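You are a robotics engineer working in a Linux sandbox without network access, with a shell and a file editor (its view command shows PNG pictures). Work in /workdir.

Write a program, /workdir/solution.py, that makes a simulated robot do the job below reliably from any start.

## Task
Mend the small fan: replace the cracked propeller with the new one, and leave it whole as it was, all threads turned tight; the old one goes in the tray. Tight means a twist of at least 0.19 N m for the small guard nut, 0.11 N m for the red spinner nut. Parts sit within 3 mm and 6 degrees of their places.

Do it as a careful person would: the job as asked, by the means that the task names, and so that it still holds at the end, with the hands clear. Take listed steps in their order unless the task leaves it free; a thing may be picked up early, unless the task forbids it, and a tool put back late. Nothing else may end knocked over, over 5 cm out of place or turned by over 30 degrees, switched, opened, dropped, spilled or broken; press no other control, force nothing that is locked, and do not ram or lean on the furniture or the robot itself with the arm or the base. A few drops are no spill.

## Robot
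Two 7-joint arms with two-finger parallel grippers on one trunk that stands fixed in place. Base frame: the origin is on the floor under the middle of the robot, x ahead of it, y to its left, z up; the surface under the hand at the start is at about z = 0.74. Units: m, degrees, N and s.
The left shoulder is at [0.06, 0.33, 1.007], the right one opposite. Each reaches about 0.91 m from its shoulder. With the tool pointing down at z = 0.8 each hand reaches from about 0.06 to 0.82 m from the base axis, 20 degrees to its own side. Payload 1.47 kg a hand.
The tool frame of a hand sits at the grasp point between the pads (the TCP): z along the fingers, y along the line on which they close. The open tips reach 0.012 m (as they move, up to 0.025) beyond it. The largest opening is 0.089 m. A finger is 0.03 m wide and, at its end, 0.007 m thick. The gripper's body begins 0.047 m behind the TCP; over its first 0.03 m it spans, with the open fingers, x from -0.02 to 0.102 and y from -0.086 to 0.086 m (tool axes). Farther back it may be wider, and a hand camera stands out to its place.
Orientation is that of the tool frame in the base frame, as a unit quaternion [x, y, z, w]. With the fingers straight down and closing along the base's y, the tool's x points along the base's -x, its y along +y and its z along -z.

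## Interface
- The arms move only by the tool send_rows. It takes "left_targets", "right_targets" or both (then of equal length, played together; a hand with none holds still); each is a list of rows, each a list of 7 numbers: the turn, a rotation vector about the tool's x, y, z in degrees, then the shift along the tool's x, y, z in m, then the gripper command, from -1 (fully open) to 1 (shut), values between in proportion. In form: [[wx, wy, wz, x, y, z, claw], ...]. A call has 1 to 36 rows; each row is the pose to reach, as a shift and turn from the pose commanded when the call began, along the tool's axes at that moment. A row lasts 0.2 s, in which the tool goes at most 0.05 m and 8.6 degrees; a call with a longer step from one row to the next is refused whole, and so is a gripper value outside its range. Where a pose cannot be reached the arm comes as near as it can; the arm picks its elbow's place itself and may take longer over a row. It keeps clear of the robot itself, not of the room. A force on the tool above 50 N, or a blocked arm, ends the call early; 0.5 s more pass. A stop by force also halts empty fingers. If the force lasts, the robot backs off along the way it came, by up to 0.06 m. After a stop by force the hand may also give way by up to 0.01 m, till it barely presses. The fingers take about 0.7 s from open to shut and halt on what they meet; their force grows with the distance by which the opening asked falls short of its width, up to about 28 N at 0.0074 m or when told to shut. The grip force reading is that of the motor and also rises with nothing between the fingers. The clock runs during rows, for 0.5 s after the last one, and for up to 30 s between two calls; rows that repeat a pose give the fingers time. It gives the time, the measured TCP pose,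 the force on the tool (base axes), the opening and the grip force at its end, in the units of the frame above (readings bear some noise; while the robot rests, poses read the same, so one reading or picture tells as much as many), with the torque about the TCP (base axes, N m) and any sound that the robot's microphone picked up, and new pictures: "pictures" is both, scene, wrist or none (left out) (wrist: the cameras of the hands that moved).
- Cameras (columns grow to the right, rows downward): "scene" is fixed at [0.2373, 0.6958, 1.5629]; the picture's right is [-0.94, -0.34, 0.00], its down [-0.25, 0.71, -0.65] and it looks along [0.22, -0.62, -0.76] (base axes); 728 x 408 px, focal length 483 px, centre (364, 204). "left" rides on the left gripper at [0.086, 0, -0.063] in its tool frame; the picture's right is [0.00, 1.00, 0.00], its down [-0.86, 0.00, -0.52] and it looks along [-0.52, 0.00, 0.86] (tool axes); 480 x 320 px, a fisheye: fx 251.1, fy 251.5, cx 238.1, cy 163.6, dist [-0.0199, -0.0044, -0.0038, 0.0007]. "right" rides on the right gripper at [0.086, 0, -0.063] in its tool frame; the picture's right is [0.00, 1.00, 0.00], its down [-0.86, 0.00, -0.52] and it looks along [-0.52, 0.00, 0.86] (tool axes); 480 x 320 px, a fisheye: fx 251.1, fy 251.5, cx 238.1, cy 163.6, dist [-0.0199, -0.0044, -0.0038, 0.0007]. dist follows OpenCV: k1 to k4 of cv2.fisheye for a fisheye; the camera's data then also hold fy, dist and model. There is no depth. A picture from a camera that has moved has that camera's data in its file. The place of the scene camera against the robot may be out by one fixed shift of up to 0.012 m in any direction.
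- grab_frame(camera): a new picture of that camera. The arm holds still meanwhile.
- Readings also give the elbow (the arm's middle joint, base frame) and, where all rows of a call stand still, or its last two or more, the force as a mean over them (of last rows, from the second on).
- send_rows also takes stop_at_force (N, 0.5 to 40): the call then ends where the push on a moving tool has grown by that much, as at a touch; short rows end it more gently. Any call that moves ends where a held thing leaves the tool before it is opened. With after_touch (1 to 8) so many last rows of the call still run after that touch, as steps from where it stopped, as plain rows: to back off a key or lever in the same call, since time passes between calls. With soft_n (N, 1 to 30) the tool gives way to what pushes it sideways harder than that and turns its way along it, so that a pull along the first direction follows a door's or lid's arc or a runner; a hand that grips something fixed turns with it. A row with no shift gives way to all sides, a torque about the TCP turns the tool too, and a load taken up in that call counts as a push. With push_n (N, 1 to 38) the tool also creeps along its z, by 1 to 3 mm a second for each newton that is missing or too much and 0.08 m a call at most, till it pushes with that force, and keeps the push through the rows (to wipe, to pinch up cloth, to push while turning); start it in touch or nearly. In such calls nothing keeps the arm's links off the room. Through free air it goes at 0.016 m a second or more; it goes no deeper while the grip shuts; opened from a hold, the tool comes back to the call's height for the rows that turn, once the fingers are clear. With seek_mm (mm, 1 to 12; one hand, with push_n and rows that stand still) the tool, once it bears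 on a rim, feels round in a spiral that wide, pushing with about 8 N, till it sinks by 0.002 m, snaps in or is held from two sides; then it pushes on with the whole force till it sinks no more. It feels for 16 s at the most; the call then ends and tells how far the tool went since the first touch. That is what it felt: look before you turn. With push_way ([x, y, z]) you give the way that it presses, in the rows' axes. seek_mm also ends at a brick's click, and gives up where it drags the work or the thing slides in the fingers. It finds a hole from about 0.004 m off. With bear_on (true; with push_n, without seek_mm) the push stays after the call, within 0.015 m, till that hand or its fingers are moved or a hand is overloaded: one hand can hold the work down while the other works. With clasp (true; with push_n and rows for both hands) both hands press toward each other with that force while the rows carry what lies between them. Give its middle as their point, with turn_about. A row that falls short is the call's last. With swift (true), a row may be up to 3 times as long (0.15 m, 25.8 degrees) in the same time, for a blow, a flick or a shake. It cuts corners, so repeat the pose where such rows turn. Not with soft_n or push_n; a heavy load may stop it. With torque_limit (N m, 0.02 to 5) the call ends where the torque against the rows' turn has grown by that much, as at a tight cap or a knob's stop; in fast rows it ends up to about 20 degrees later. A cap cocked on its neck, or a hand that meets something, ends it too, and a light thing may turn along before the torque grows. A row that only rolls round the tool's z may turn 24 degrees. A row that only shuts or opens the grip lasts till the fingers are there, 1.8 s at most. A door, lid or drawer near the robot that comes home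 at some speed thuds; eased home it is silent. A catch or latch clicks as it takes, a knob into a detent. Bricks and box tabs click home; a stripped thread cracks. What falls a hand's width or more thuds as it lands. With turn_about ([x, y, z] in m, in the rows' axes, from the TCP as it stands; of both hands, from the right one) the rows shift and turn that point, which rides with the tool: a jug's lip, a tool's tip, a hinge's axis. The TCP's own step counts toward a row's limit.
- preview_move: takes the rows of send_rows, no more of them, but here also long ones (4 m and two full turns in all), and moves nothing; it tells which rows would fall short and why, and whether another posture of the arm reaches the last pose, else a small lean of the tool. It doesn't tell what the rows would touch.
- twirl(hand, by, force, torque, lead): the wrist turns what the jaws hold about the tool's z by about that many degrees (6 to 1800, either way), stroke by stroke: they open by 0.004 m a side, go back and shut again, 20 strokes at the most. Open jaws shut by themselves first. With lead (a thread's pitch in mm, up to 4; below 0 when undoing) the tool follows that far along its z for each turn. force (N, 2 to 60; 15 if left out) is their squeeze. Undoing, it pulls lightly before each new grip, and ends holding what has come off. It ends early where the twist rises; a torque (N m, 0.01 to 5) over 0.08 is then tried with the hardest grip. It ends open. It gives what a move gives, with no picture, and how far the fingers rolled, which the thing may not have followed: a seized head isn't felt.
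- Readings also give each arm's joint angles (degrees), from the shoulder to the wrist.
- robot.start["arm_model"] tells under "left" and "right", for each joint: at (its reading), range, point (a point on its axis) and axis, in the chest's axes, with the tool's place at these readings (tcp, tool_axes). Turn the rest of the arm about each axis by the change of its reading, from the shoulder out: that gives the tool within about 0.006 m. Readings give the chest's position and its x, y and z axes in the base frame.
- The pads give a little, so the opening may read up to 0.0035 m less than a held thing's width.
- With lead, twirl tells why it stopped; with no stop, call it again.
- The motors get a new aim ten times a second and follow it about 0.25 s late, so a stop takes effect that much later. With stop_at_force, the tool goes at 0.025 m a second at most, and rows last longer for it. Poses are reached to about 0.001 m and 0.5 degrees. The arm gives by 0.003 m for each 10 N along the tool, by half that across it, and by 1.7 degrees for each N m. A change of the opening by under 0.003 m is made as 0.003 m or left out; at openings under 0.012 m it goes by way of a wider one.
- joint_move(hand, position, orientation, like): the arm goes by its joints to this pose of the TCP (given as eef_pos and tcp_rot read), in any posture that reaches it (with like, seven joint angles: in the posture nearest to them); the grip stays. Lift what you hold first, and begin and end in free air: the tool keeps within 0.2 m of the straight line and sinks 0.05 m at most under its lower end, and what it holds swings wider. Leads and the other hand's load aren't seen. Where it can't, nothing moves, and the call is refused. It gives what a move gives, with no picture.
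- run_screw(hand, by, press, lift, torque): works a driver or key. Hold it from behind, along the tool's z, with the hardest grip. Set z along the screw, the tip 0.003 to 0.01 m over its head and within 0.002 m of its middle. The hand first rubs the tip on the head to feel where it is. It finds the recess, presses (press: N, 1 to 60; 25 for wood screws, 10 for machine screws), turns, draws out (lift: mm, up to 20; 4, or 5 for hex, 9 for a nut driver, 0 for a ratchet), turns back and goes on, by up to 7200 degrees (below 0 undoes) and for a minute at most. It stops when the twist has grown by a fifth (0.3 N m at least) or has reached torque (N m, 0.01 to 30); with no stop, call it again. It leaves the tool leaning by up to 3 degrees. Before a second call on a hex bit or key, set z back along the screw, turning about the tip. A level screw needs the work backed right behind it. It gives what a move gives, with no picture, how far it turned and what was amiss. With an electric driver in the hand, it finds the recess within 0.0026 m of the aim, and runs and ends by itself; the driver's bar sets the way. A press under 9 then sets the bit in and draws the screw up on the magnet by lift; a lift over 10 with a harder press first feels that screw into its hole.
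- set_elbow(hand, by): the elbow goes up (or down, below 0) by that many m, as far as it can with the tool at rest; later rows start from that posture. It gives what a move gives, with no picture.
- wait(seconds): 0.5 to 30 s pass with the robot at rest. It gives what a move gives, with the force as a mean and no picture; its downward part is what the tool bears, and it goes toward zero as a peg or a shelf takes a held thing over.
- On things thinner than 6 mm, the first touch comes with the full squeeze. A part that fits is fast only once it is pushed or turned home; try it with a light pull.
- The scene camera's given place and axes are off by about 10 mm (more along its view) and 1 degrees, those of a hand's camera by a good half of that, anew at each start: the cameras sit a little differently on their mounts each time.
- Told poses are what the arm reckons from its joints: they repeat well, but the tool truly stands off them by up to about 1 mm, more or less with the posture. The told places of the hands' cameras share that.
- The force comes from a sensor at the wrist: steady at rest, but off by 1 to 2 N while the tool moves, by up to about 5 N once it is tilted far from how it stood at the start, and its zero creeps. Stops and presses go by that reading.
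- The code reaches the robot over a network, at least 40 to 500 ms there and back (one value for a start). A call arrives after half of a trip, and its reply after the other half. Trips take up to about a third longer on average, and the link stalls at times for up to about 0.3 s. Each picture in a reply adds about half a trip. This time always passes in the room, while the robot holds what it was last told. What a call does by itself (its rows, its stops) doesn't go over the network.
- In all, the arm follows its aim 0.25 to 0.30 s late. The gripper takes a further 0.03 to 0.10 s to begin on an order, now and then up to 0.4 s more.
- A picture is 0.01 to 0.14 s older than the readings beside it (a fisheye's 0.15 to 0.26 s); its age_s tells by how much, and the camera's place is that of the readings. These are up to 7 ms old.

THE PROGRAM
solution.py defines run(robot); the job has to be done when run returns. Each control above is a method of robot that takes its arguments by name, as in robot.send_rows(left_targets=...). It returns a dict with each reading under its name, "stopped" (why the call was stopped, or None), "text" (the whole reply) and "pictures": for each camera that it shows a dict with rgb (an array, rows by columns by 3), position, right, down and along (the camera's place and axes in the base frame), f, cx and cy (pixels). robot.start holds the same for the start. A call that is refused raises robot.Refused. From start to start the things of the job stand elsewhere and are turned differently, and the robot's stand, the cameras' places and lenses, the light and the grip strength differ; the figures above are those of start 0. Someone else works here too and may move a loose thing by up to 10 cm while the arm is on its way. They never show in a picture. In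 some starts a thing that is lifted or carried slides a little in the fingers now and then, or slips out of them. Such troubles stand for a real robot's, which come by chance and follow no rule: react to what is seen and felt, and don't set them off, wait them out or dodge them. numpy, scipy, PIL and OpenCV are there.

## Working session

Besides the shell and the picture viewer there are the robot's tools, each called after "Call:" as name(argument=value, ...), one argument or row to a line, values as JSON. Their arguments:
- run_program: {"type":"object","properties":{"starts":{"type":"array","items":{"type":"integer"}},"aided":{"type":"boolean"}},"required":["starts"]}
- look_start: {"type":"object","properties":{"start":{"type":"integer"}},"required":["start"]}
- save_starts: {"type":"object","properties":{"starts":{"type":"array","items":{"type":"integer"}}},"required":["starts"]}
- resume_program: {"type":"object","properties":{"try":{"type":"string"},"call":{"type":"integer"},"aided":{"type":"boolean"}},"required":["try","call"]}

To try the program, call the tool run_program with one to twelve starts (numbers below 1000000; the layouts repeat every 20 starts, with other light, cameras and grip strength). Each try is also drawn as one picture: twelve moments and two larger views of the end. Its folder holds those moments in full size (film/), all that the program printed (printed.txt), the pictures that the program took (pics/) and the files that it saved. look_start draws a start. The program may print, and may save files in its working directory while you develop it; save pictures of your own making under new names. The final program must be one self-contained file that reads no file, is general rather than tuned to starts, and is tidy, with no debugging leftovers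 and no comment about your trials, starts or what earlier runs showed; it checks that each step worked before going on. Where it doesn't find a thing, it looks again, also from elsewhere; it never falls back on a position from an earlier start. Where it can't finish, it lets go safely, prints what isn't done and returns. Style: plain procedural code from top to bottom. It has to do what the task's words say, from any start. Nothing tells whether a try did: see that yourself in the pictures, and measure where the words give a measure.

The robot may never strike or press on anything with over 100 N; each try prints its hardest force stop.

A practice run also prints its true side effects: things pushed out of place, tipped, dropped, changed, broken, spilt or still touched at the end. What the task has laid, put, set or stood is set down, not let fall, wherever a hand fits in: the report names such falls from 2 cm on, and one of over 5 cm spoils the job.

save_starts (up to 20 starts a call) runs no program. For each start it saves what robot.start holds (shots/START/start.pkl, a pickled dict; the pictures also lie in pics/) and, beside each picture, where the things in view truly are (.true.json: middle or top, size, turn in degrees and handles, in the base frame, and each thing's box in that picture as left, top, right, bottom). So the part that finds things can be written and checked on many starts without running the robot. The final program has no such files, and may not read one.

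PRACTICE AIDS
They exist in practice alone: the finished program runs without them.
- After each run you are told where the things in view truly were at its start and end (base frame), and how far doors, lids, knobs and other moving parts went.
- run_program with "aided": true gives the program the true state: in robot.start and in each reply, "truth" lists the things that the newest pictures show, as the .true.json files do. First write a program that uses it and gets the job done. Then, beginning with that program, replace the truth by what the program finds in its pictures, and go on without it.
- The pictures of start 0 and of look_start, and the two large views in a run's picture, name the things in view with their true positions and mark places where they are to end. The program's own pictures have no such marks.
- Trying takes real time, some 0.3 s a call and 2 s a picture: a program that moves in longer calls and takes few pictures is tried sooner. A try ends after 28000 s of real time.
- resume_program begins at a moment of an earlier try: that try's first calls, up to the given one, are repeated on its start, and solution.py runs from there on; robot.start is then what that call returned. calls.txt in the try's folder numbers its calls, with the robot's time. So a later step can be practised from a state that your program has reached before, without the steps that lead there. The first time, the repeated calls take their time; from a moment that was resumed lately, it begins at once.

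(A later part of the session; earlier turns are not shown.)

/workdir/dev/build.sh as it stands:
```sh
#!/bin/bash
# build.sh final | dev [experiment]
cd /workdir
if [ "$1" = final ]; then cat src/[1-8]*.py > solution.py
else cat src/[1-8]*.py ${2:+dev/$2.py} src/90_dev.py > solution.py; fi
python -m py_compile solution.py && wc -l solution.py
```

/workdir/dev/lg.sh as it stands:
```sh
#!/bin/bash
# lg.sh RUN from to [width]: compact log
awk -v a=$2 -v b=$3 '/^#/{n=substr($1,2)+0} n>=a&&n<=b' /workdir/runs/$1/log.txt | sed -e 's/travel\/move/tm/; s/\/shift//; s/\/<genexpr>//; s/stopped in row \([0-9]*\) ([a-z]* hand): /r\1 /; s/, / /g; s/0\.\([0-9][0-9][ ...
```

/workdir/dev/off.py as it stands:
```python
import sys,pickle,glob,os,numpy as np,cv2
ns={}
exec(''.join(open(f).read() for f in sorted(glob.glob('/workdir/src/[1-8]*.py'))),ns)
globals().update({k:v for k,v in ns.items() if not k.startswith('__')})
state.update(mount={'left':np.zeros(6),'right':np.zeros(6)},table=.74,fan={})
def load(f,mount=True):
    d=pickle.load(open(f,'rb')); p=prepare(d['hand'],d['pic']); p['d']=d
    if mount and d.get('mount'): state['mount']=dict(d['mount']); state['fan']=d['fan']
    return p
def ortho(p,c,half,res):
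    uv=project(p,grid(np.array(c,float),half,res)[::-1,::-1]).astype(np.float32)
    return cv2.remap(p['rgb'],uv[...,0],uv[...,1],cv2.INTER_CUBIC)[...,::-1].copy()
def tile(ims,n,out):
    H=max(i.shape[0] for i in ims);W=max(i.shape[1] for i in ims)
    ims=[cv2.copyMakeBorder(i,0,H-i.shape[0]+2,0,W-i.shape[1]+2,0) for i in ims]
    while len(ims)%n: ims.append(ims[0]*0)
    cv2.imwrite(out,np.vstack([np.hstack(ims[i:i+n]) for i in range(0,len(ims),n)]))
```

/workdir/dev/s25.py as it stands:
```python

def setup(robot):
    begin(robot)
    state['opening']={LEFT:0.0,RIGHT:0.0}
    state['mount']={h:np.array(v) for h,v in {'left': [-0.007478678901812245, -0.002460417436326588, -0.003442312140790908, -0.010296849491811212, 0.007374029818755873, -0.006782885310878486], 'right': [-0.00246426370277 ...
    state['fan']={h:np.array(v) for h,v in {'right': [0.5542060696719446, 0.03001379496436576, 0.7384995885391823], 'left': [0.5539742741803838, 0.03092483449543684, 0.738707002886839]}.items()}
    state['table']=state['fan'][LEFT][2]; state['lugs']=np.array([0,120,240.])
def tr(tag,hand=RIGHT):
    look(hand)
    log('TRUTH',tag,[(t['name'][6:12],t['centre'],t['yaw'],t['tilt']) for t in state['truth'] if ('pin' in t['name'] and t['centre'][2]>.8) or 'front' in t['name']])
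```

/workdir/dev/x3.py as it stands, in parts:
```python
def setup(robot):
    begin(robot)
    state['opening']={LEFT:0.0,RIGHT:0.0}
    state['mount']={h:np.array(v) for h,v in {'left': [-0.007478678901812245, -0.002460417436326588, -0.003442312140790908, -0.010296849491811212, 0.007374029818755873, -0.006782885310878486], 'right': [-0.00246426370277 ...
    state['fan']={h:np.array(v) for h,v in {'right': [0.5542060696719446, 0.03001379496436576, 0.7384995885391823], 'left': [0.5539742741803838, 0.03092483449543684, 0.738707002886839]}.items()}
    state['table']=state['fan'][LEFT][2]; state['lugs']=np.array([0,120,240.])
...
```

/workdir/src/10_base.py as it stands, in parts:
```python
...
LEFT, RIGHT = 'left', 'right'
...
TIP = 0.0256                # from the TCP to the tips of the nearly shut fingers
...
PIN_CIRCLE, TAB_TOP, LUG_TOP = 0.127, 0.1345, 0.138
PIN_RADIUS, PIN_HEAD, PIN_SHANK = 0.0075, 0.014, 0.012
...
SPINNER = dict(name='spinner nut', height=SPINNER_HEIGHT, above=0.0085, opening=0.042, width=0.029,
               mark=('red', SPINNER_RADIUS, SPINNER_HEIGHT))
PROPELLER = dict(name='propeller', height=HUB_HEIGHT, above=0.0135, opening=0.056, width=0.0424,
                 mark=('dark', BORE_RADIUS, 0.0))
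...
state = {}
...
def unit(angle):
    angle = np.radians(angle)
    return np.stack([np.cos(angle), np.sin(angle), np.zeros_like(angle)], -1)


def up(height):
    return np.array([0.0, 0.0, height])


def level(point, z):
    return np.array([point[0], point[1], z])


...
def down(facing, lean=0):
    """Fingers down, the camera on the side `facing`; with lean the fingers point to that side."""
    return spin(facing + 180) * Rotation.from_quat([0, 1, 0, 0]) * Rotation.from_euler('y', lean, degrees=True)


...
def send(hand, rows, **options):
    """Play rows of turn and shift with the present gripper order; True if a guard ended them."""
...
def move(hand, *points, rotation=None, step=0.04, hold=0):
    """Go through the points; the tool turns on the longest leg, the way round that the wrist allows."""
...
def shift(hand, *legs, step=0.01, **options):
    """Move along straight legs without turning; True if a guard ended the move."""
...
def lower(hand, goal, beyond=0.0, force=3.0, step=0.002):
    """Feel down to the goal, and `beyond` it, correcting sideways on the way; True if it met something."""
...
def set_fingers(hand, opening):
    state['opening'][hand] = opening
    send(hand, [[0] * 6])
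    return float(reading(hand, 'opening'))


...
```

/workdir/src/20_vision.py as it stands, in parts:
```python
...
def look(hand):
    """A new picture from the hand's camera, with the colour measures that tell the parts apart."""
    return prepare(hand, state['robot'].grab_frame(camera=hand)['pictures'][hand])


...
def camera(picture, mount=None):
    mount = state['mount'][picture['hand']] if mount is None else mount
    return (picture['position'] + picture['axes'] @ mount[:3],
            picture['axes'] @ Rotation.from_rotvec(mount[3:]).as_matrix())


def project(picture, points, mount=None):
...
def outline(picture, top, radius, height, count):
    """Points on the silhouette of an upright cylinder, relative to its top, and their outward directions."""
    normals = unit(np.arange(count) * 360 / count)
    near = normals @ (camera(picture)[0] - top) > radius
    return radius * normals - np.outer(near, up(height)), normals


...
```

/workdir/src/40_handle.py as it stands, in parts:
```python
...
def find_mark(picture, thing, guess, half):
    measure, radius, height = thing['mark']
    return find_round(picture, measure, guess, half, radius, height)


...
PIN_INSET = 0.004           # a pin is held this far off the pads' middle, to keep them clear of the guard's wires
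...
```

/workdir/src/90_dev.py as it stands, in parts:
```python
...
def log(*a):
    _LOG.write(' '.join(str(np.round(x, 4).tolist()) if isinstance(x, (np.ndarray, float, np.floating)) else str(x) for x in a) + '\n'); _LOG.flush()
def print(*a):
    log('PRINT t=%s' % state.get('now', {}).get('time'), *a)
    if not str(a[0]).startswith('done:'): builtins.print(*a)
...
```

```bash
cd /workdir && head -16 runs/008_start0/printed.txt | cut -c1-200; grep -n "nut" runs/008_start0/solution.py | head; grep "set_down\|pick/\|run/shift" runs/016_start25/log.txt | sed -n '1,16p' | sed -e 's/travel\/move/tm/; s/\/shift//; s/\/<genexpr>//; s/, / /g; s/0\.\([0-9][0-9][0-9]\)/.\1/g; s/ J [-0-9 ]*//' | cut -c1-150
```

```text
L t 382.9 pos [0.373, 0.4698, 1.0205] ypr [90.1, -0.1, -0.1] F [0.0, 0.3, -1.5] T [-0.03, -0.02, 0.01] open 0.0399 gf 28.0 J7 -94.2
R t 382.9 pos [0.4552, -0.0705, 0.8564] ypr [-89.7, -0.4, -0.2] F [-0.1, 0.1, -0.5] T [-0.03, -0.02, 0.01] open 0.064 gf 0.0 J7 -54.4
grip t 389.0 pos [0.4549, -0.07, 0.861] ypr [-90.2, 0.2, 0.2] F [-0.3, 0.1, -0.5] T [-0.04, -0.05, 0.0] open 0.05 gf 27.8 J7 -54.5
      T small guard nut [0.455, -0.07, 0.842] -90.0 0 [0.835, 0.849]
turn -5 t 391.1 pos [0.4549, -0.07, 0.8609] ypr [-94.8, 0.2, 0.2] F [-0.1, 0.1, -0.4] T [-0.03, -0.03, 0.02] open 0.05 gf 28.1 J7 -49.9
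      T small guard nut [0.455, -0.07, 0.842] -95.0 0 [0.835, 0.849]
turn -10 t 393.3 pos [0.455, -0.0699, 0.8609] ypr [-100.3, -0.0, -0.2] F [-1.0, -0.2, -0.7] T [-0.01, -0.24, 0.01] open 0.05 gf 27.8 J7 -44.3
      T small guard nut [0.455, -0.07, 0.842] -100.0 0 [0.835, 0.849]
turn -15 t 395.4 pos [0.455, -0.0699, 0.8609] ypr [-105.0, 0.0, 0.0] F [-0.4, 0.1, -0.7] T [-0.02, -0.05, 0.02] open 0.05 gf 27.6 J7 -39.8
      T small guard nut [0.455, -0.07, 0.842] -105.0 0 [0.835, 0.849]
turn -20 t 397.6 pos [0.455, -0.0699, 0.8609] ypr [-109.7, 0.0, 0.0] F [-0.1, 0.0, -0.6] T [-0.04, -0.02, 0.03] open 0.05 gf 27.7 J7 -35.0
      T small guard nut [0.455, -0.07, 0.842] -110.0 0 [0.835, 0.849]
turn -25 t 399.7 pos [0.455, -0.0699, 0.8608] ypr [-115.4, 0.0, 0.0] F [0.8, 0.3, -0.5] T [-0.21, -0.35, -0.05] open 0.05 gf 27.5 J7 -29.4
      T small guard nut [0.455, -0.07, 0.842] -115.0 0 [0.835, 0.849]
turn -30 t 401.8 pos [0.455, -0.0699, 0.8608] ypr [-119.7, -0.2, 0.0] F [0.4, -0.3, -0.5] T [-0.15, -0.23, -0.12] open 0.05 gf 26.9 J7 -24.9
      T small guard nut [0.455, -0.07, 0.842] -120.0 0 [0.835, 0.849]
73:    fine(R, C + Z(0.861), down(-90)); grip(R, 1); show('grip', R); tr(R, 'guard nut')
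75:        move(R, pose(R)[0], down(-90 + a), turn=2, hold=3); show('turn %d' % a, R); tr(R, 'guard nut')
77:    grip(R, claw(0.064)); move(R, C + Z(1.0), down(-90)); tr(R, 'guard nut')
99:    fine(R, N + Z(0.79), down(-90)); move(R, N + Z(0.7665), down(-90), step=0.004, stop_at_force=3); grip(R, 1); show('nut', R)
#126 t211.2 L pick/set_fingers  p [.5237 .4111 1.1189] fac -89.9 tilt 0.3 F [0.1 0.2 -0.1] Tz -0.01 w 0.05
#127 t213.5 L pick/reach joint_move p [.5536 .0303 1.0482] fac -60.7 tilt 0.1 F [-0.2 0.2 -0.2] Tz 0.01 w 0.05
#128 t215.1 L pick/view_from/tm  p [.5496 .0404 .9893] fac -60.7 tilt 0.1 F [0.1 0.1 0.2] Tz 0.0 w 0.05
#129 pic p032 left pick/view_from/look
#130 t216.2 L pick/move  p [.5535 0.03 .9691] fac -60.1 tilt 0.3 F [0.0 -0.3 0.0] Tz 0.0 w 0.05
#131 t218.8 L pick/grip/lower  p [.5545 .0318 .9447] fac -60.1 tilt 0.5 F [0.2 0.2 -0.2] Tz 0.0 w 0.05
#132 t219.9 L pick/grip/lower  p [.5539 .0306 .9401] fac -60.1 tilt 0.5 F [-0.1 0.0 0.0] Tz 0.0 w 0.05
#133 t221.3 L pick/grip/set_fingers  p [.5542 .0307 .9408] fac -60.1 tilt 0.3 F [0.3 1.8 1.9] Tz -0.12 w .0396
#134 pic p033 left pick/look
#136 t225.9 L set_down/carry/tm  p [.4413 .2727 1.0068] fac -60.7 tilt 0.3 F [-0.4 0.1 -1.3] Tz -0.01 w .0396
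#137 t228.3 L set_down/carry/tm  p [.4413 .2725 .8335] fac -60.7 tilt 0.4 F [0.0 0.4 -1.2] Tz 0.0 w .0392
#138 t230.9 L set_down/touch  p [.442 .2728 .8148] fac -60.7 tilt 0.3 F [0.0 0.2 -0.4] Tz 0.01 w .0392['stopped in row 10 (left hand): TOUCH']
#139 t232.0 L set_down/let_go/set_fingers  p [.442 .2727 .8148] fac -60.7 tilt 0.3 F [-0.3 0.0 0.1] Tz 0.0 w .0496
#140 t233.3 L set_down/let_go  p [.4418 .2725 .8503] fac -60.7 tilt 0.4 F [-0.1 0.3 -0.1] Tz 0.0 w .0496
#143 t238.4 R pick/set_fingers  p [.3005 -.5303 1.0889] fac -147.2 tilt 0.0 F [0.4 -0.2 -0.1] Tz 0.0 w .0416
#144 t242.2 R pick/reach joint_move p [.5544 .0292 1.0484] fac 35.9 tilt 0.3 F [0.4 0.1 -0.1] Tz 0.0 w .0416
```

```bash
cd /workdir && cat > /tmp/a.py <<'E'
import sys; sys.path.insert(0,'/workdir/dev')
from off import *
ims=[]
for run in ('016_start20','016_start25'):
  for n in (34,35,43,44,45,40,41,42):
    p=load(f'/workdir/runs/{run}/p{n:03d}.pkl'); h=p['hand']
    name,thing=('spinner',SPINNER) if n in (34,35,43,44,45) else ('new prop',PROPELLER)
    t=[t for t in p['d']['truth'] if name in t['name']][0]
    tcp=np.array(p['d']['r'][h+'_eef_pos']); q=Rotation.from_quat(p['d']['r'][h+'_tcp_rot'])
    top=np.array(t['centre']); top[2]=t['foot_top_z'][1]-0.001
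    s=find_mark(p,thing,top,0.015)
    print(run,n,p['d']['where'][:12],None if s is None else (q.inv().apply(s-tcp)*1000).round(1), 'truth',(q.inv().apply(top-tcp)*1000).round(1))
    if run.endswith('20'):
        u=project(p,top if s is None else s).astype(int)
        im=p['rgb'][...,::-1].copy()
        im=cv2.resize(im,None,fx=3,fy=3,interpolation=cv2.INTER_CUBIC)
        if s is not None:
            m,r,hh=thing['mark']; rim,_=outline(p,s,r,hh,48)
            for a in project(p,s+rim): cv2.circle(im,tuple(((a+.5)*3).astype(int)),1,(0,255,255),-1)
        ims.append(im[max(0,u[1]-60)*3:(u[1]+60)*3,(u[0]-60)*3:(u[0]+60)*3])
tile(ims,4,'/tmp/a.png')
E
python /tmp/a.py; dev/lg.sh 016_start20 218 249 150 | grep -v "pic p0"
```

```text
016_start20 34 pick/view_fr [11.3  1.7 59.9] truth [ 9.4  2.3 59.8]
016_start20 35 pick/look [ 1.1 -0.2  8.3] truth [-1.9  0.6  8.3]
016_start20 43 pick/view_fr [10.5 -0.  59.8] truth [ 7.3  0.5 59.7]
016_start20 44 pick/look [ 1.  -0.3  8. ] truth [-3.  -0.7  8. ]
016_start20 45 has_slid/loo [ 0.3 -0.1  8.1] truth [-3.3  0.2  8.1]
016_start20 40 pick/view_fr [10.3  0.4 59.4] truth [-0.3  0.3 59.4]
016_start20 41 pick/look [ 0.8 -0.6 13.4] truth [-10.5  -0.2  13.4]
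016_start20 42 has_slid/loo [ 0.1  0.4 12.6] truth [-10.1  -0.9  12.6]
016_start25 34 pick/view_fr [10.6  0.1 59.6] truth [ 9.5  0.9 59.6]
016_start25 35 pick/look [ 1.7 -0.   8.3] truth [-0.8  0.2  8.3]
016_start25 43 pick/view_fr [12.1 -0.3 59.3] truth [ 8.9 -0.  59.3]
016_start25 44 pick/look [ 0.8 -0.6  8. ] truth [-3.6  0.2  8. ]
016_start25 45 has_slid/loo [ 0.1 -0.1  8. ] truth [-2.9 -0.4  8. ]
016_start25 40 pick/view_fr [10.4  1.7 58.6] truth [ 5.1 11.8 58.6]
016_start25 41 pick/look [ 1.2 -0.7 13.5] truth [-4.1  9.3 13.5]
016_start25 42 has_slid/loo [ 2.  -0.8 12.7] truth [-5.4  9.  12.7]
#218 L carry/tm p [.4528 -.0698 .9751] fac -31.5 tilt 0.5 F [-0.1 0.1 -0.6] Tz 0.01 w .0433 
#219 L carry/tm p [.4541 -.0692 .9676] fac -32.2 tilt 0.4 F [0.0 0.2 -0.6] Tz 0.0 w .0433 
PRINT t=594.7 done: slid True
#221 L feel_into/lower p [.4532 -.0693 .954] fac -32.0 tilt 0.4 F [-0.1 0.0 -0.6] Tz 0.0 w .0433 
#222 L feel_into/lower p [.4546 -.0699 .948] fac -32.2 tilt 0.2 F [1.2 -0.7 0.4] Tz 0.0 w .0433 ['r10 TOUCH']
#223 L feel_into p [.4546 -.0699 .9479] fac -32.2 tilt 0.3 F [1.3 -0.7 0.3] Tz 0.01 w .0433 ['r10 TOUCH']
#224 L feel_into p [.4511 -.0687 .9494] fac -32.2 tilt 0.4 F [0.3 0.0 0.1] Tz 0.0 w .0433 ['r10 TOUCH']
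#225 L feel_into p [.4555 -.0708 .9402] fac -32.2 tilt 0.4 F [0.0 0.3 -0.5] Tz 0.01 w .0433 
#226 L touch p [.4554 -.0706 .9035] fac -32.2 tilt 0.4 F [-0.1 0.5 0.1] Tz 0.0 w .0433 ['r18 TOUCH']
PRINT t=613.9 done: hub short by .0001
#227 L let_go/sf p [.4554 -.0706 .9035] fac -32.2 tilt 0.3 F [0.1 0.3 -0.1] Tz 0.01 w .0565 
#228 L let_go p [.4548 -.071 .9535] fac -32.2 tilt 0.2 F [0.0 0.1 -0.1] Tz 0.01 w .0565 
#229 L work_with/rest/reach/move p [.4555 -.071 1.0481] fac -32.2 tilt 0.3 F [0.1 0.1 -0.8] Tz 0.01 w .0565 
#230 L work_with/rest/reach joint_move p [.3008 .5293 1.0891] fac 52.9 tilt 0.1 F [-0.1 0.3 0.0] Tz 0.01 w .0565 
#231 R pick/sf p [.2999 -.5302 1.0891] fac -12.6 tilt 0.2 F [-0.1 0.2 0.7] Tz -0.01 w .0416 
#232 R pick/reach joint_move p [.2663 -.1838 1.0493] fac 179.9 tilt 0.3 F [0.1 0.0 0.8] Tz 0.0 w .0416 
#233 R pick/view_from/tm p [.2762 -.1832 .9885] fac -179.8 tilt 0.3 F [0.1 0.3 0.6] Tz 0.01 w .0416 
#234 R pick/view_from/tm p [.2757 -.1838 .8167] fac 179.8 tilt 0.4 F [-0.1 0.2 0.9] Tz 0.0 w .0416 
#236 R pick/move p [.2649 -.1836 .7966] fac -179.7 tilt 0.5 F [-0.1 0.0 0.8] Tz 0.0 w .0416 
#237 R pick/grip/lower p [.2658 -.183 .7703] fac -179.8 tilt 0.5 F [-0.1 0.2 0.6] Tz 0.01 w .0416 
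#238 R pick/grip/lower p [.2647 -.1834 .7648] fac -179.7 tilt 0.5 F [0.1 0.4 0.9] Tz 0.01 w .0416 
#239 R pick/grip/sf p [.2649 -.1833 .765] fac -179.8 tilt 0.5 F [-0.2 0.4 1.0] Tz 0.0 w .0283 
#241 R carry/tm p [.4438 -.0769 .9528] fac 70.8 tilt 0.2 F [-0.1 0.2 0.2] Tz 0.01 w .0283 
#242 R carry/tm p [.4548 -.0707 .9544] fac 63.6 tilt 0.2 F [0.1 0.1 0.6] Tz 0.0 w .0283 
#243 R carry/tm p [.4542 -0.07 .9451] fac 63.1 tilt 0.4 F [-0.2 0.0 0.8] Tz 0.01 w .0283 
PRINT t=644.7 done: slid False
#245 R feel_into/lower p [.4542 -0.07 .9315] fac 63.1 tilt 0.4 F [-0.3 0.1 0.5] Tz 0.01 w .0283 
#246 R feel_into/lower p [.4553 -.0699 .9281] fac 63.1 tilt 0.4 F [-0.1 -0.2 1.1] Tz 0.01 w .0283 ['r8 TOUCH']
#247 R feel_into p [.4553 -.0682 .9266] fac 63.1 tilt 0.4 F [0.3 0.8 1.3] Tz 0.0 w .0283 ['r8 TOUCH']
#248 R feel_into p [.4535 -.0723 .9279] fac 63.1 tilt 0.4 F [-0.2 0.1 1.0] Tz 0.0 w .0283 ['r11 TOUCH']
#249 R feel_into p [.4556 -.067 .9221] fac 63.1 tilt 0.2 F [0.1 1.3 0.9] Tz -0.01 w .0283 ['r14 TOUCH']
```

View /tmp/a.png

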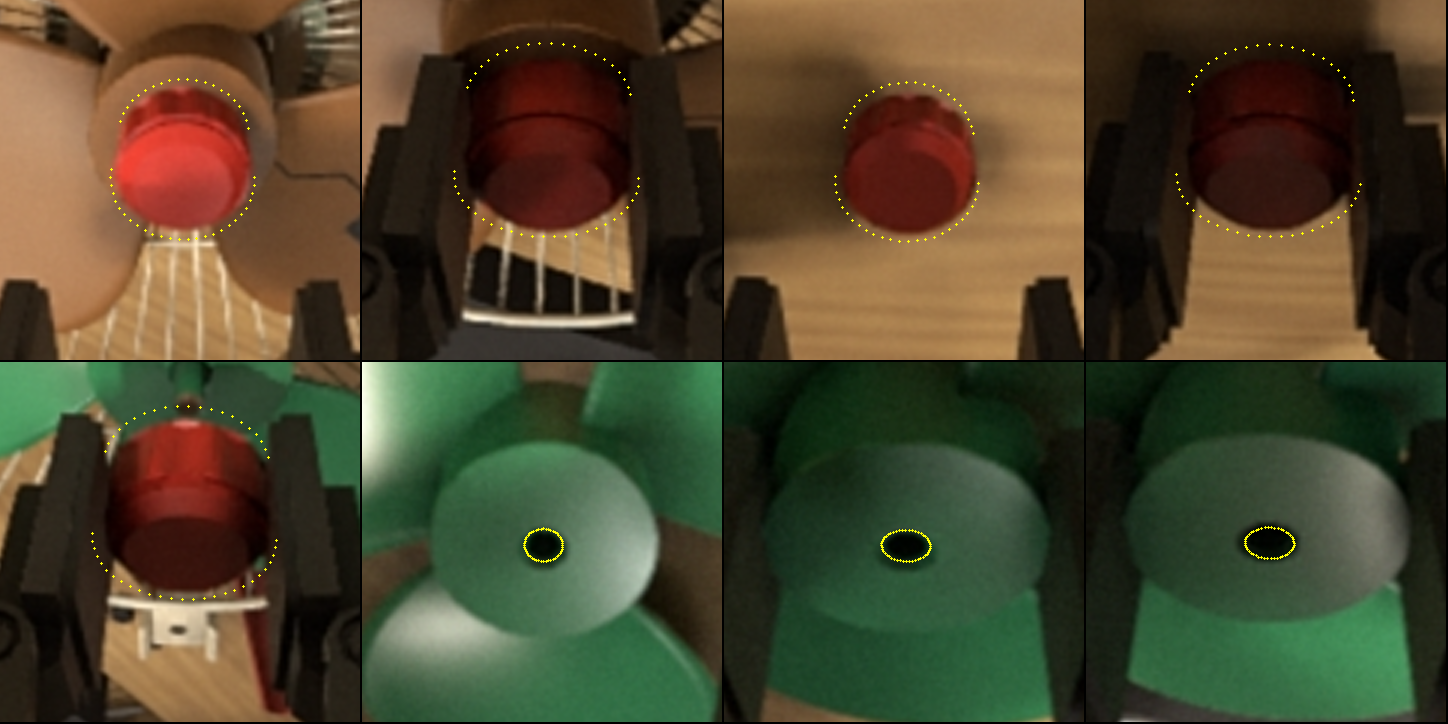

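```bash
cd /workdir && cat dev/s25.py > dev/x3.py; cat >> dev/x3.py <<'E'

def tp(tag,hand=RIGHT):
    look(hand)
    log('TRUTH',tag,[(t['centre'],t['tilt']) for t in state['truth'] if ('pin' in t['name'].split() and t['centre'][2]>.8)])
def experiment(robot):
    setup(robot)
    hand=RIGHT; fan=state['fan'][hand]
    home=np.array([.4912,-.0797,fan[2]+TAB_TOP+PIN_HEAD])
    rot=down(240)
    goal=home+PIN_INSET*unit(240)+up(TIP)
    def press(force):
        set_fingers(hand,0)
        move(hand,goal+up(.014),rotation=rot,hold=1)
        send(hand,[[0]*6]*16,push_n=force,soft_n=1)
        shift(hand,up(0.045),step=0.008)
        tp('pressed')
    press(30)
    for k,opt in enumerate(({'soft_n':1},{},{'soft_n':2},{'soft_n':1})):
        set_fingers(hand,0.021)
        move(hand,goal+up(.01),rotation=rot)
        lower(hand,goal-up(.0105),0.003)
        set_fingers(hand,0)
        shift(hand,up(0.04),step=0.003,**opt)
        tp('pulled %s'%opt)
        move(hand,goal+up(.012),rotation=rot)
        off=[0,0,0.001*unit(330),0.001*unit(240)][k]
        lower(hand,goal+up(.0015)+off,0.006,step=0.001)
        send(hand,[[0]*6]*12,push_n=10,soft_n=1)
        tp('pushed')
        set_fingers(hand,0.021)
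        shift(hand,up(0.035),step=0.008)
        tp('released')
        press(30)
E
dev/build.sh dev x3
cat > /tmp/a.py <<'E'
import sys; sys.path.insert(0,'/workdir/dev')
from off import *
def outl(p,top,rings,count=48):
    normals=unit(np.arange(count)*360/count); eye=camera(p)[0]-top
    rings=np.array(rings); shrink=eye[2]/(eye[2]+rings[:,0])
    sup=np.outer(normals@level(eye,0),1-shrink)+rings[:,1]*shrink
    d,r=rings[sup.argmax(1)].T
    return r[:,None]*normals-np.outer(d,up(1)),normals
data=[]
for run in ('016_start20','016_start25','016_start47','015_start21'):
  for n in (34,43,35,44,45):
    if n>35 and run[-2:] in('47','21'): continue
    p=load(f'/workdir/runs/{run}/p{n:03d}.pkl'); h=p['hand']
    t=[t for t in p['d']['truth'] if 'spinner' in t['name']][0]
    top=np.array(t['centre']); top[2]=t['foot_top_z'][1]-0.001
    if n<40: top=state['fan'][h]+up(.169)
    data.append((run,n,p,top,dict(state['mount'])))
ims=[]
rings=[(0,.0108),(.006,.0148),(.018,.0138)]
for run,n,p,top,m in data:
    state['mount']=m
    if run[-2:] not in('20','47'): continue
    u=project(p,top-up(.008)).astype(int)
    im=cv2.resize((255*(p['rgb'][...,::-1]/255)**.6).astype(np.uint8),None,fx=4,fy=4,interpolation=cv2.INTER_CUBIC)
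    for d,r in rings:
        for a in project(p,top-up(d)+r*unit(np.arange(0,360,10))): cv2.circle(im,tuple(((a+.5)*4).astype(int)),1,(0,255,255),-1)
    ims.append(im[max(0,u[1]-45)*4:(u[1]+45)*4,(u[0]-45)*4:(u[0]+45)*4])
tile(ims,4,'/tmp/a.png')
E
python /tmp/a.py
```

```text
1082 solution.py
```

Call:
resume_program(
  try="016_start25",
  call=339,
  aided=true,
)

```text
start 25: the program ran to its end; ended at 1058 s after 85 calls; force stops 0; side effects: none; picture: runs/020_start25/film.png
truly, at the start (base frame, m): new propeller middle [0.587, 0.399, 0.757], turned -84.0 degrees; small front guard middle [0.565, 0.03, 0.9], turned -90.0 degrees; small rear guard middle [0.565, 0.03, 0.855], turned -90.0 degrees; red spinner nut middle [0.555, 0.03, 0.9], turned -90.0 degrees; black guard pin middle [0.682, 0.03, 0.876], turned -90.0 degrees; black guard pin middle [0.491, 0.14, 0.876], turned -90.0 degrees; black guard pin middle [0.492, -0.08, 0.876], turned -90.0 degrees; cracked propeller middle [0.555, 0.02, 0.874], turned -90.0 degrees; guard scrap top [0.6, -0.248, 0.744], turned -93.0 degrees
truly, at the end (base frame, m): new propeller middle [0.554, 0.021, 0.874], turned -94.0 degrees; small front guard middle [0.565, 0.03, 0.9], turned -90.0 degrees; small rear guard middle [0.565, 0.03, 0.855], turned -90.0 degrees; red spinner nut middle [0.555, 0.03, 0.9], turned -61.0 degrees; black guard pin middle [0.394, -0.152, 0.757], turned -178.0 degrees; black guard pin middle [0.395, -0.186, 0.757], turned -120.0 degrees; black guard pin middle [0.389, -0.273, 0.748], turned -86.0 degrees; cracked propeller middle [0.586, -0.234, 0.761], turned 127.0 degrees; guard scrap top [0.6, -0.248, 0.744], turned -93.0 degrees; tray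 middle [0.6, -0.248, 0.755], turned -93.0 degrees; rubber cord bush middle [0.485, 0.72, 0.755], turned -90.0 degrees; red fibre washer middle [0.41, 0.78, 0.751], turned -90.0 degrees; yellow cross screwdriver middle [0.619, 0.725, 0.848], turned 83.0 degrees; leaflet middle [0.885, 0.084, 0.873], turned -89.0 degrees
```

```bash
cd /workdir && dev/lg.sh $(ls runs | tail -1) 0 99 150 | grep -v "pic p0\| sf \| move "
```

```text
#1 R press/sf p [.5005 -.0811 .9401] fac -120.5 tilt 2.9 F [0.4 -0.4 -0.2] Tz 0.0 w 0.0 
#2 R press/move p [.4892 -.0833 .9266] fac -120.0 tilt 0.5 F [0.3 -0.4 -0.1] Tz -0.01 w 0.0 
#3 R press p [.4867 -.0836 .9119] fac -119.9 tilt 0.7 F [-7.8 -3.5 29.8] Tz 0.01 w 0.0 ['heard: snap']
#4 R press p [.4841 -.086 .9381] fac -120.0 tilt 0.5 F [0.2 -0.2 -0.4] Tz -0.01 w 0.0 
TRUTH pressed [([.492 -0.08 .875] 0)]
#8 R lower p [.4893 -.0834 .9061] fac -120.0 tilt 0.3 F [0.2 -0.2 -0.1] Tz 0.01 w .0208 
#9 R lower p [.4898 -.0832 .9021] fac -120.0 tilt 0.3 F [0.1 -0.6 0.8] Tz 0.01 w .0208 ['r5 TOUCH']
#11 R shift p [.4968 -.0781 .9417] fac -120.3 tilt 5.3 F [0.0 -0.2 -0.3] Tz -0.01 w .0148 ['heard: pop']
TRUTH pulled {'soft_n': 1} [([.497 -.076 .914] 1)]
#14 R lower p [.4893 -.083 .9189] fac -120.1 tilt 0.2 F [0.2 -0.3 0.2] Tz 0.0 w .0148 
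#15 R lower p [.4896 -.0829 .9141] fac -120.1 tilt 0.2 F [0.7 -0.5 0.4] Tz 0.0 w .0148 ['r8 TOUCH']
#16 R  p [0.49 -.0828 .914] fac -120.1 tilt 0.7 F [-0.5 -1.3 10.1] Tz 0.0 w .0148 
TRUTH pushed [([.492 -.079 .887] 6)]
#19 R shift p [.488 -.0837 .9427] fac -120.1 tilt 0.5 F [0.2 -0.5 -0.2] Tz 0.01 w .0208 
TRUTH released []
#21 R press/sf p [.4881 -.0837 .9425] fac -120.1 tilt 0.5 F [0.2 -0.3 -0.2] Tz 0.0 w 0.0 
#22 R press/move p [.4889 -.0828 .9266] fac -120.1 tilt 0.1 F [0.3 -0.6 -0.2] Tz 0.01 w 0.0 
#23 R press p [.4891 -.0833 .8981] fac -120.1 tilt 0.7 F [2.6 0.8 27.5] Tz -0.01 w 0.0 
#24 R press p [.4837 -.0865 .9231] fac -120.2 tilt 0.9 F [0.4 -0.3 -0.1] Tz -0.01 w 0.0 
TRUTH pressed []
#28 R lower p [.4891 -.0829 .9069] fac -119.6 tilt 0.4 F [0.4 -0.5 -0.1] Tz 0.01 w .0208 
#29 R lower p [.4894 -.0829 .9024] fac -119.6 tilt 0.4 F [0.0 -0.7 0.6] Tz 0.0 w .0208 ['r5 TOUCH']
#31 R shift p [.489 -.083 .9427] fac -119.6 tilt 0.3 F [0.3 -0.6 0.1] Tz -0.01 w 0.0 
TRUTH pulled {} []
#34 R lower p [.4898 -.0831 .9194] fac -120.1 tilt 0.2 F [0.3 -0.3 0.1] Tz 0.01 w 0.0 
#35 R lower p [.4893 -.083 .9086] fac -120.1 tilt 0.2 F [0.2 -0.2 0.2] Tz 0.0 w 0.0 
#36 R  p [.4895 -.0829 .8984] fac -120.1 tilt 0.6 F [-0.2 -0.7 10.6] Tz -0.03 w 0.0 
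TRUTH pushed []
#39 R shift p [.4877 -.0834 .9267] fac -120.1 tilt 0.3 F [0.4 0.0 0.0] Tz -0.01 w .0208 
TRUTH released []
#41 R press/sf p [.4877 -.0834 .9264] fac -120.1 tilt 0.3 F [0.3 0.0 0.0] Tz -0.01 w 0.0 
#42 R press/move p [.4893 -.0834 .9264] fac -120.1 tilt 0.2 F [0.4 -0.6 -0.3] Tz -0.01 w 0.0 
#43 R press p [.4895 -.0836 .8983] fac -120.1 tilt 0.8 F [2.2 0.1 27.9] Tz 0.01 w 0.0 
#44 R press p [.4836 -.0873 .9227] fac -120.1 tilt 0.9 F [0.3 -0.6 -0.1] Tz 0.0 w 0.0 
TRUTH pressed []
#48 R lower p [.4891 -.0837 .9065] fac -120.1 tilt 0.4 F [0.2 -0.2 -0.1] Tz 0.0 w .0208 
#49 R lower p [0.49 -.0828 .9023] fac -120.1 tilt 0.4 F [0.4 -0.4 0.1] Tz -0.01 w .0208 ['r5 TOUCH']
#51 R shift p [.4888 -.0831 .9426] fac -120.1 tilt 0.4 F [0.3 -0.1 -0.4] Tz -0.01 w 0.0 
TRUTH pulled {'soft_n': 2} []
#54 R lower p [.4898 -.0831 .9183] fac -120.2 tilt 0.2 F [0.3 -0.1 -0.3] Tz 0.0 w 0.0 
#55 R lower p [.4902 -.0845 .9084] fac -120.2 tilt 0.1 F [0.1 -0.5 -0.2] Tz -0.01 w 0.0 
#56 R  p [.4899 -.0838 .8982] fac -120.1 tilt 0.6 F [0.3 -0.4 8.9] Tz 0.0 w 0.0 
TRUTH pushed []
#59 R shift p [.4883 -.0853 .9273] fac -120.2 tilt 0.3 F [0.0 -0.4 -0.6] Tz -0.01 w .0208 
TRUTH released []
#61 R press/sf p [.4883 -.0854 .9272] fac -120.2 tilt 0.3 F [0.0 -0.3 -0.4] Tz -0.01 w 0.0 
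#62 R press/move p [.4896 -.0835 .9263] fac -119.6 tilt 0.2 F [0.1 -0.4 -0.1] Tz 0.01 w 0.0 
#63 R press p [.4897 -.0828 .8981] fac -119.6 tilt 0.6 F [-1.2 -0.8 30.3] Tz -0.01 w 0.0 
#64 R press p [.484 -.0861 .9226] fac -119.6 tilt 1.0 F [0.1 0.0 -0.4] Tz -0.01 w 0.0 
TRUTH pressed []
#68 R lower p [.4889 -.083 .9072] fac -120.2 tilt 0.3 F [0.1 -0.1 -0.5] Tz 0.0 w .0208 
#69 R lower p [.4897 -.0834 .9021] fac -120.2 tilt 0.3 F [-0.1 -0.1 0.2] Tz -0.01 w .0208 ['r5 TOUCH']
#71 R shift p [.4896 -.083 .9422] fac -120.2 tilt 0.3 F [0.3 -0.2 -0.1] Tz -0.01 w 0.0 
TRUTH pulled {'soft_n': 1} []
#74 R lower p [.4886 -.0836 .9187] fac -120.2 tilt 0.2 F [0.1 -0.2 -0.2] Tz 0.0 w 0.0 
#75 R lower p [.4889 -.0841 .9079] fac -120.2 tilt 0.2 F [0.1 -0.4 -0.3] Tz 0.0 w 0.0 
#76 R  p [.4894 -.0843 .8983] fac -120.2 tilt 0.1 F [-0.7 -0.9 10.6] Tz 0.03 w 0.0 
TRUTH pushed []
#79 R shift p [.4878 -.0846 .9269] fac -120.1 tilt 0.4 F [0.4 -0.2 -0.5] Tz 0.0 w .0208 
TRUTH released []
#81 R press/sf p [.488 -.0846 .9269] fac -120.1 tilt 0.3 F [0.3 -0.2 -0.7] Tz 0.0 w 0.0 
#82 R press/move p [.4884 -.084 .926] fac -120.1 tilt 0.3 F [0.2 -0.5 -0.3] Tz 0.0 w 0.0 
#83 R press p [.4889 -.0839 .898] fac -119.8 tilt 0.7 F [1.6 -0.5 29.1] Tz 0.16 w 0.0 
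#84 R press p [.4822 -.0875 .9226] fac -120.2 tilt 1.2 F [0.1 -0.2 -0.1] Tz 0.0 w 0.0 
TRUTH pressed []
```

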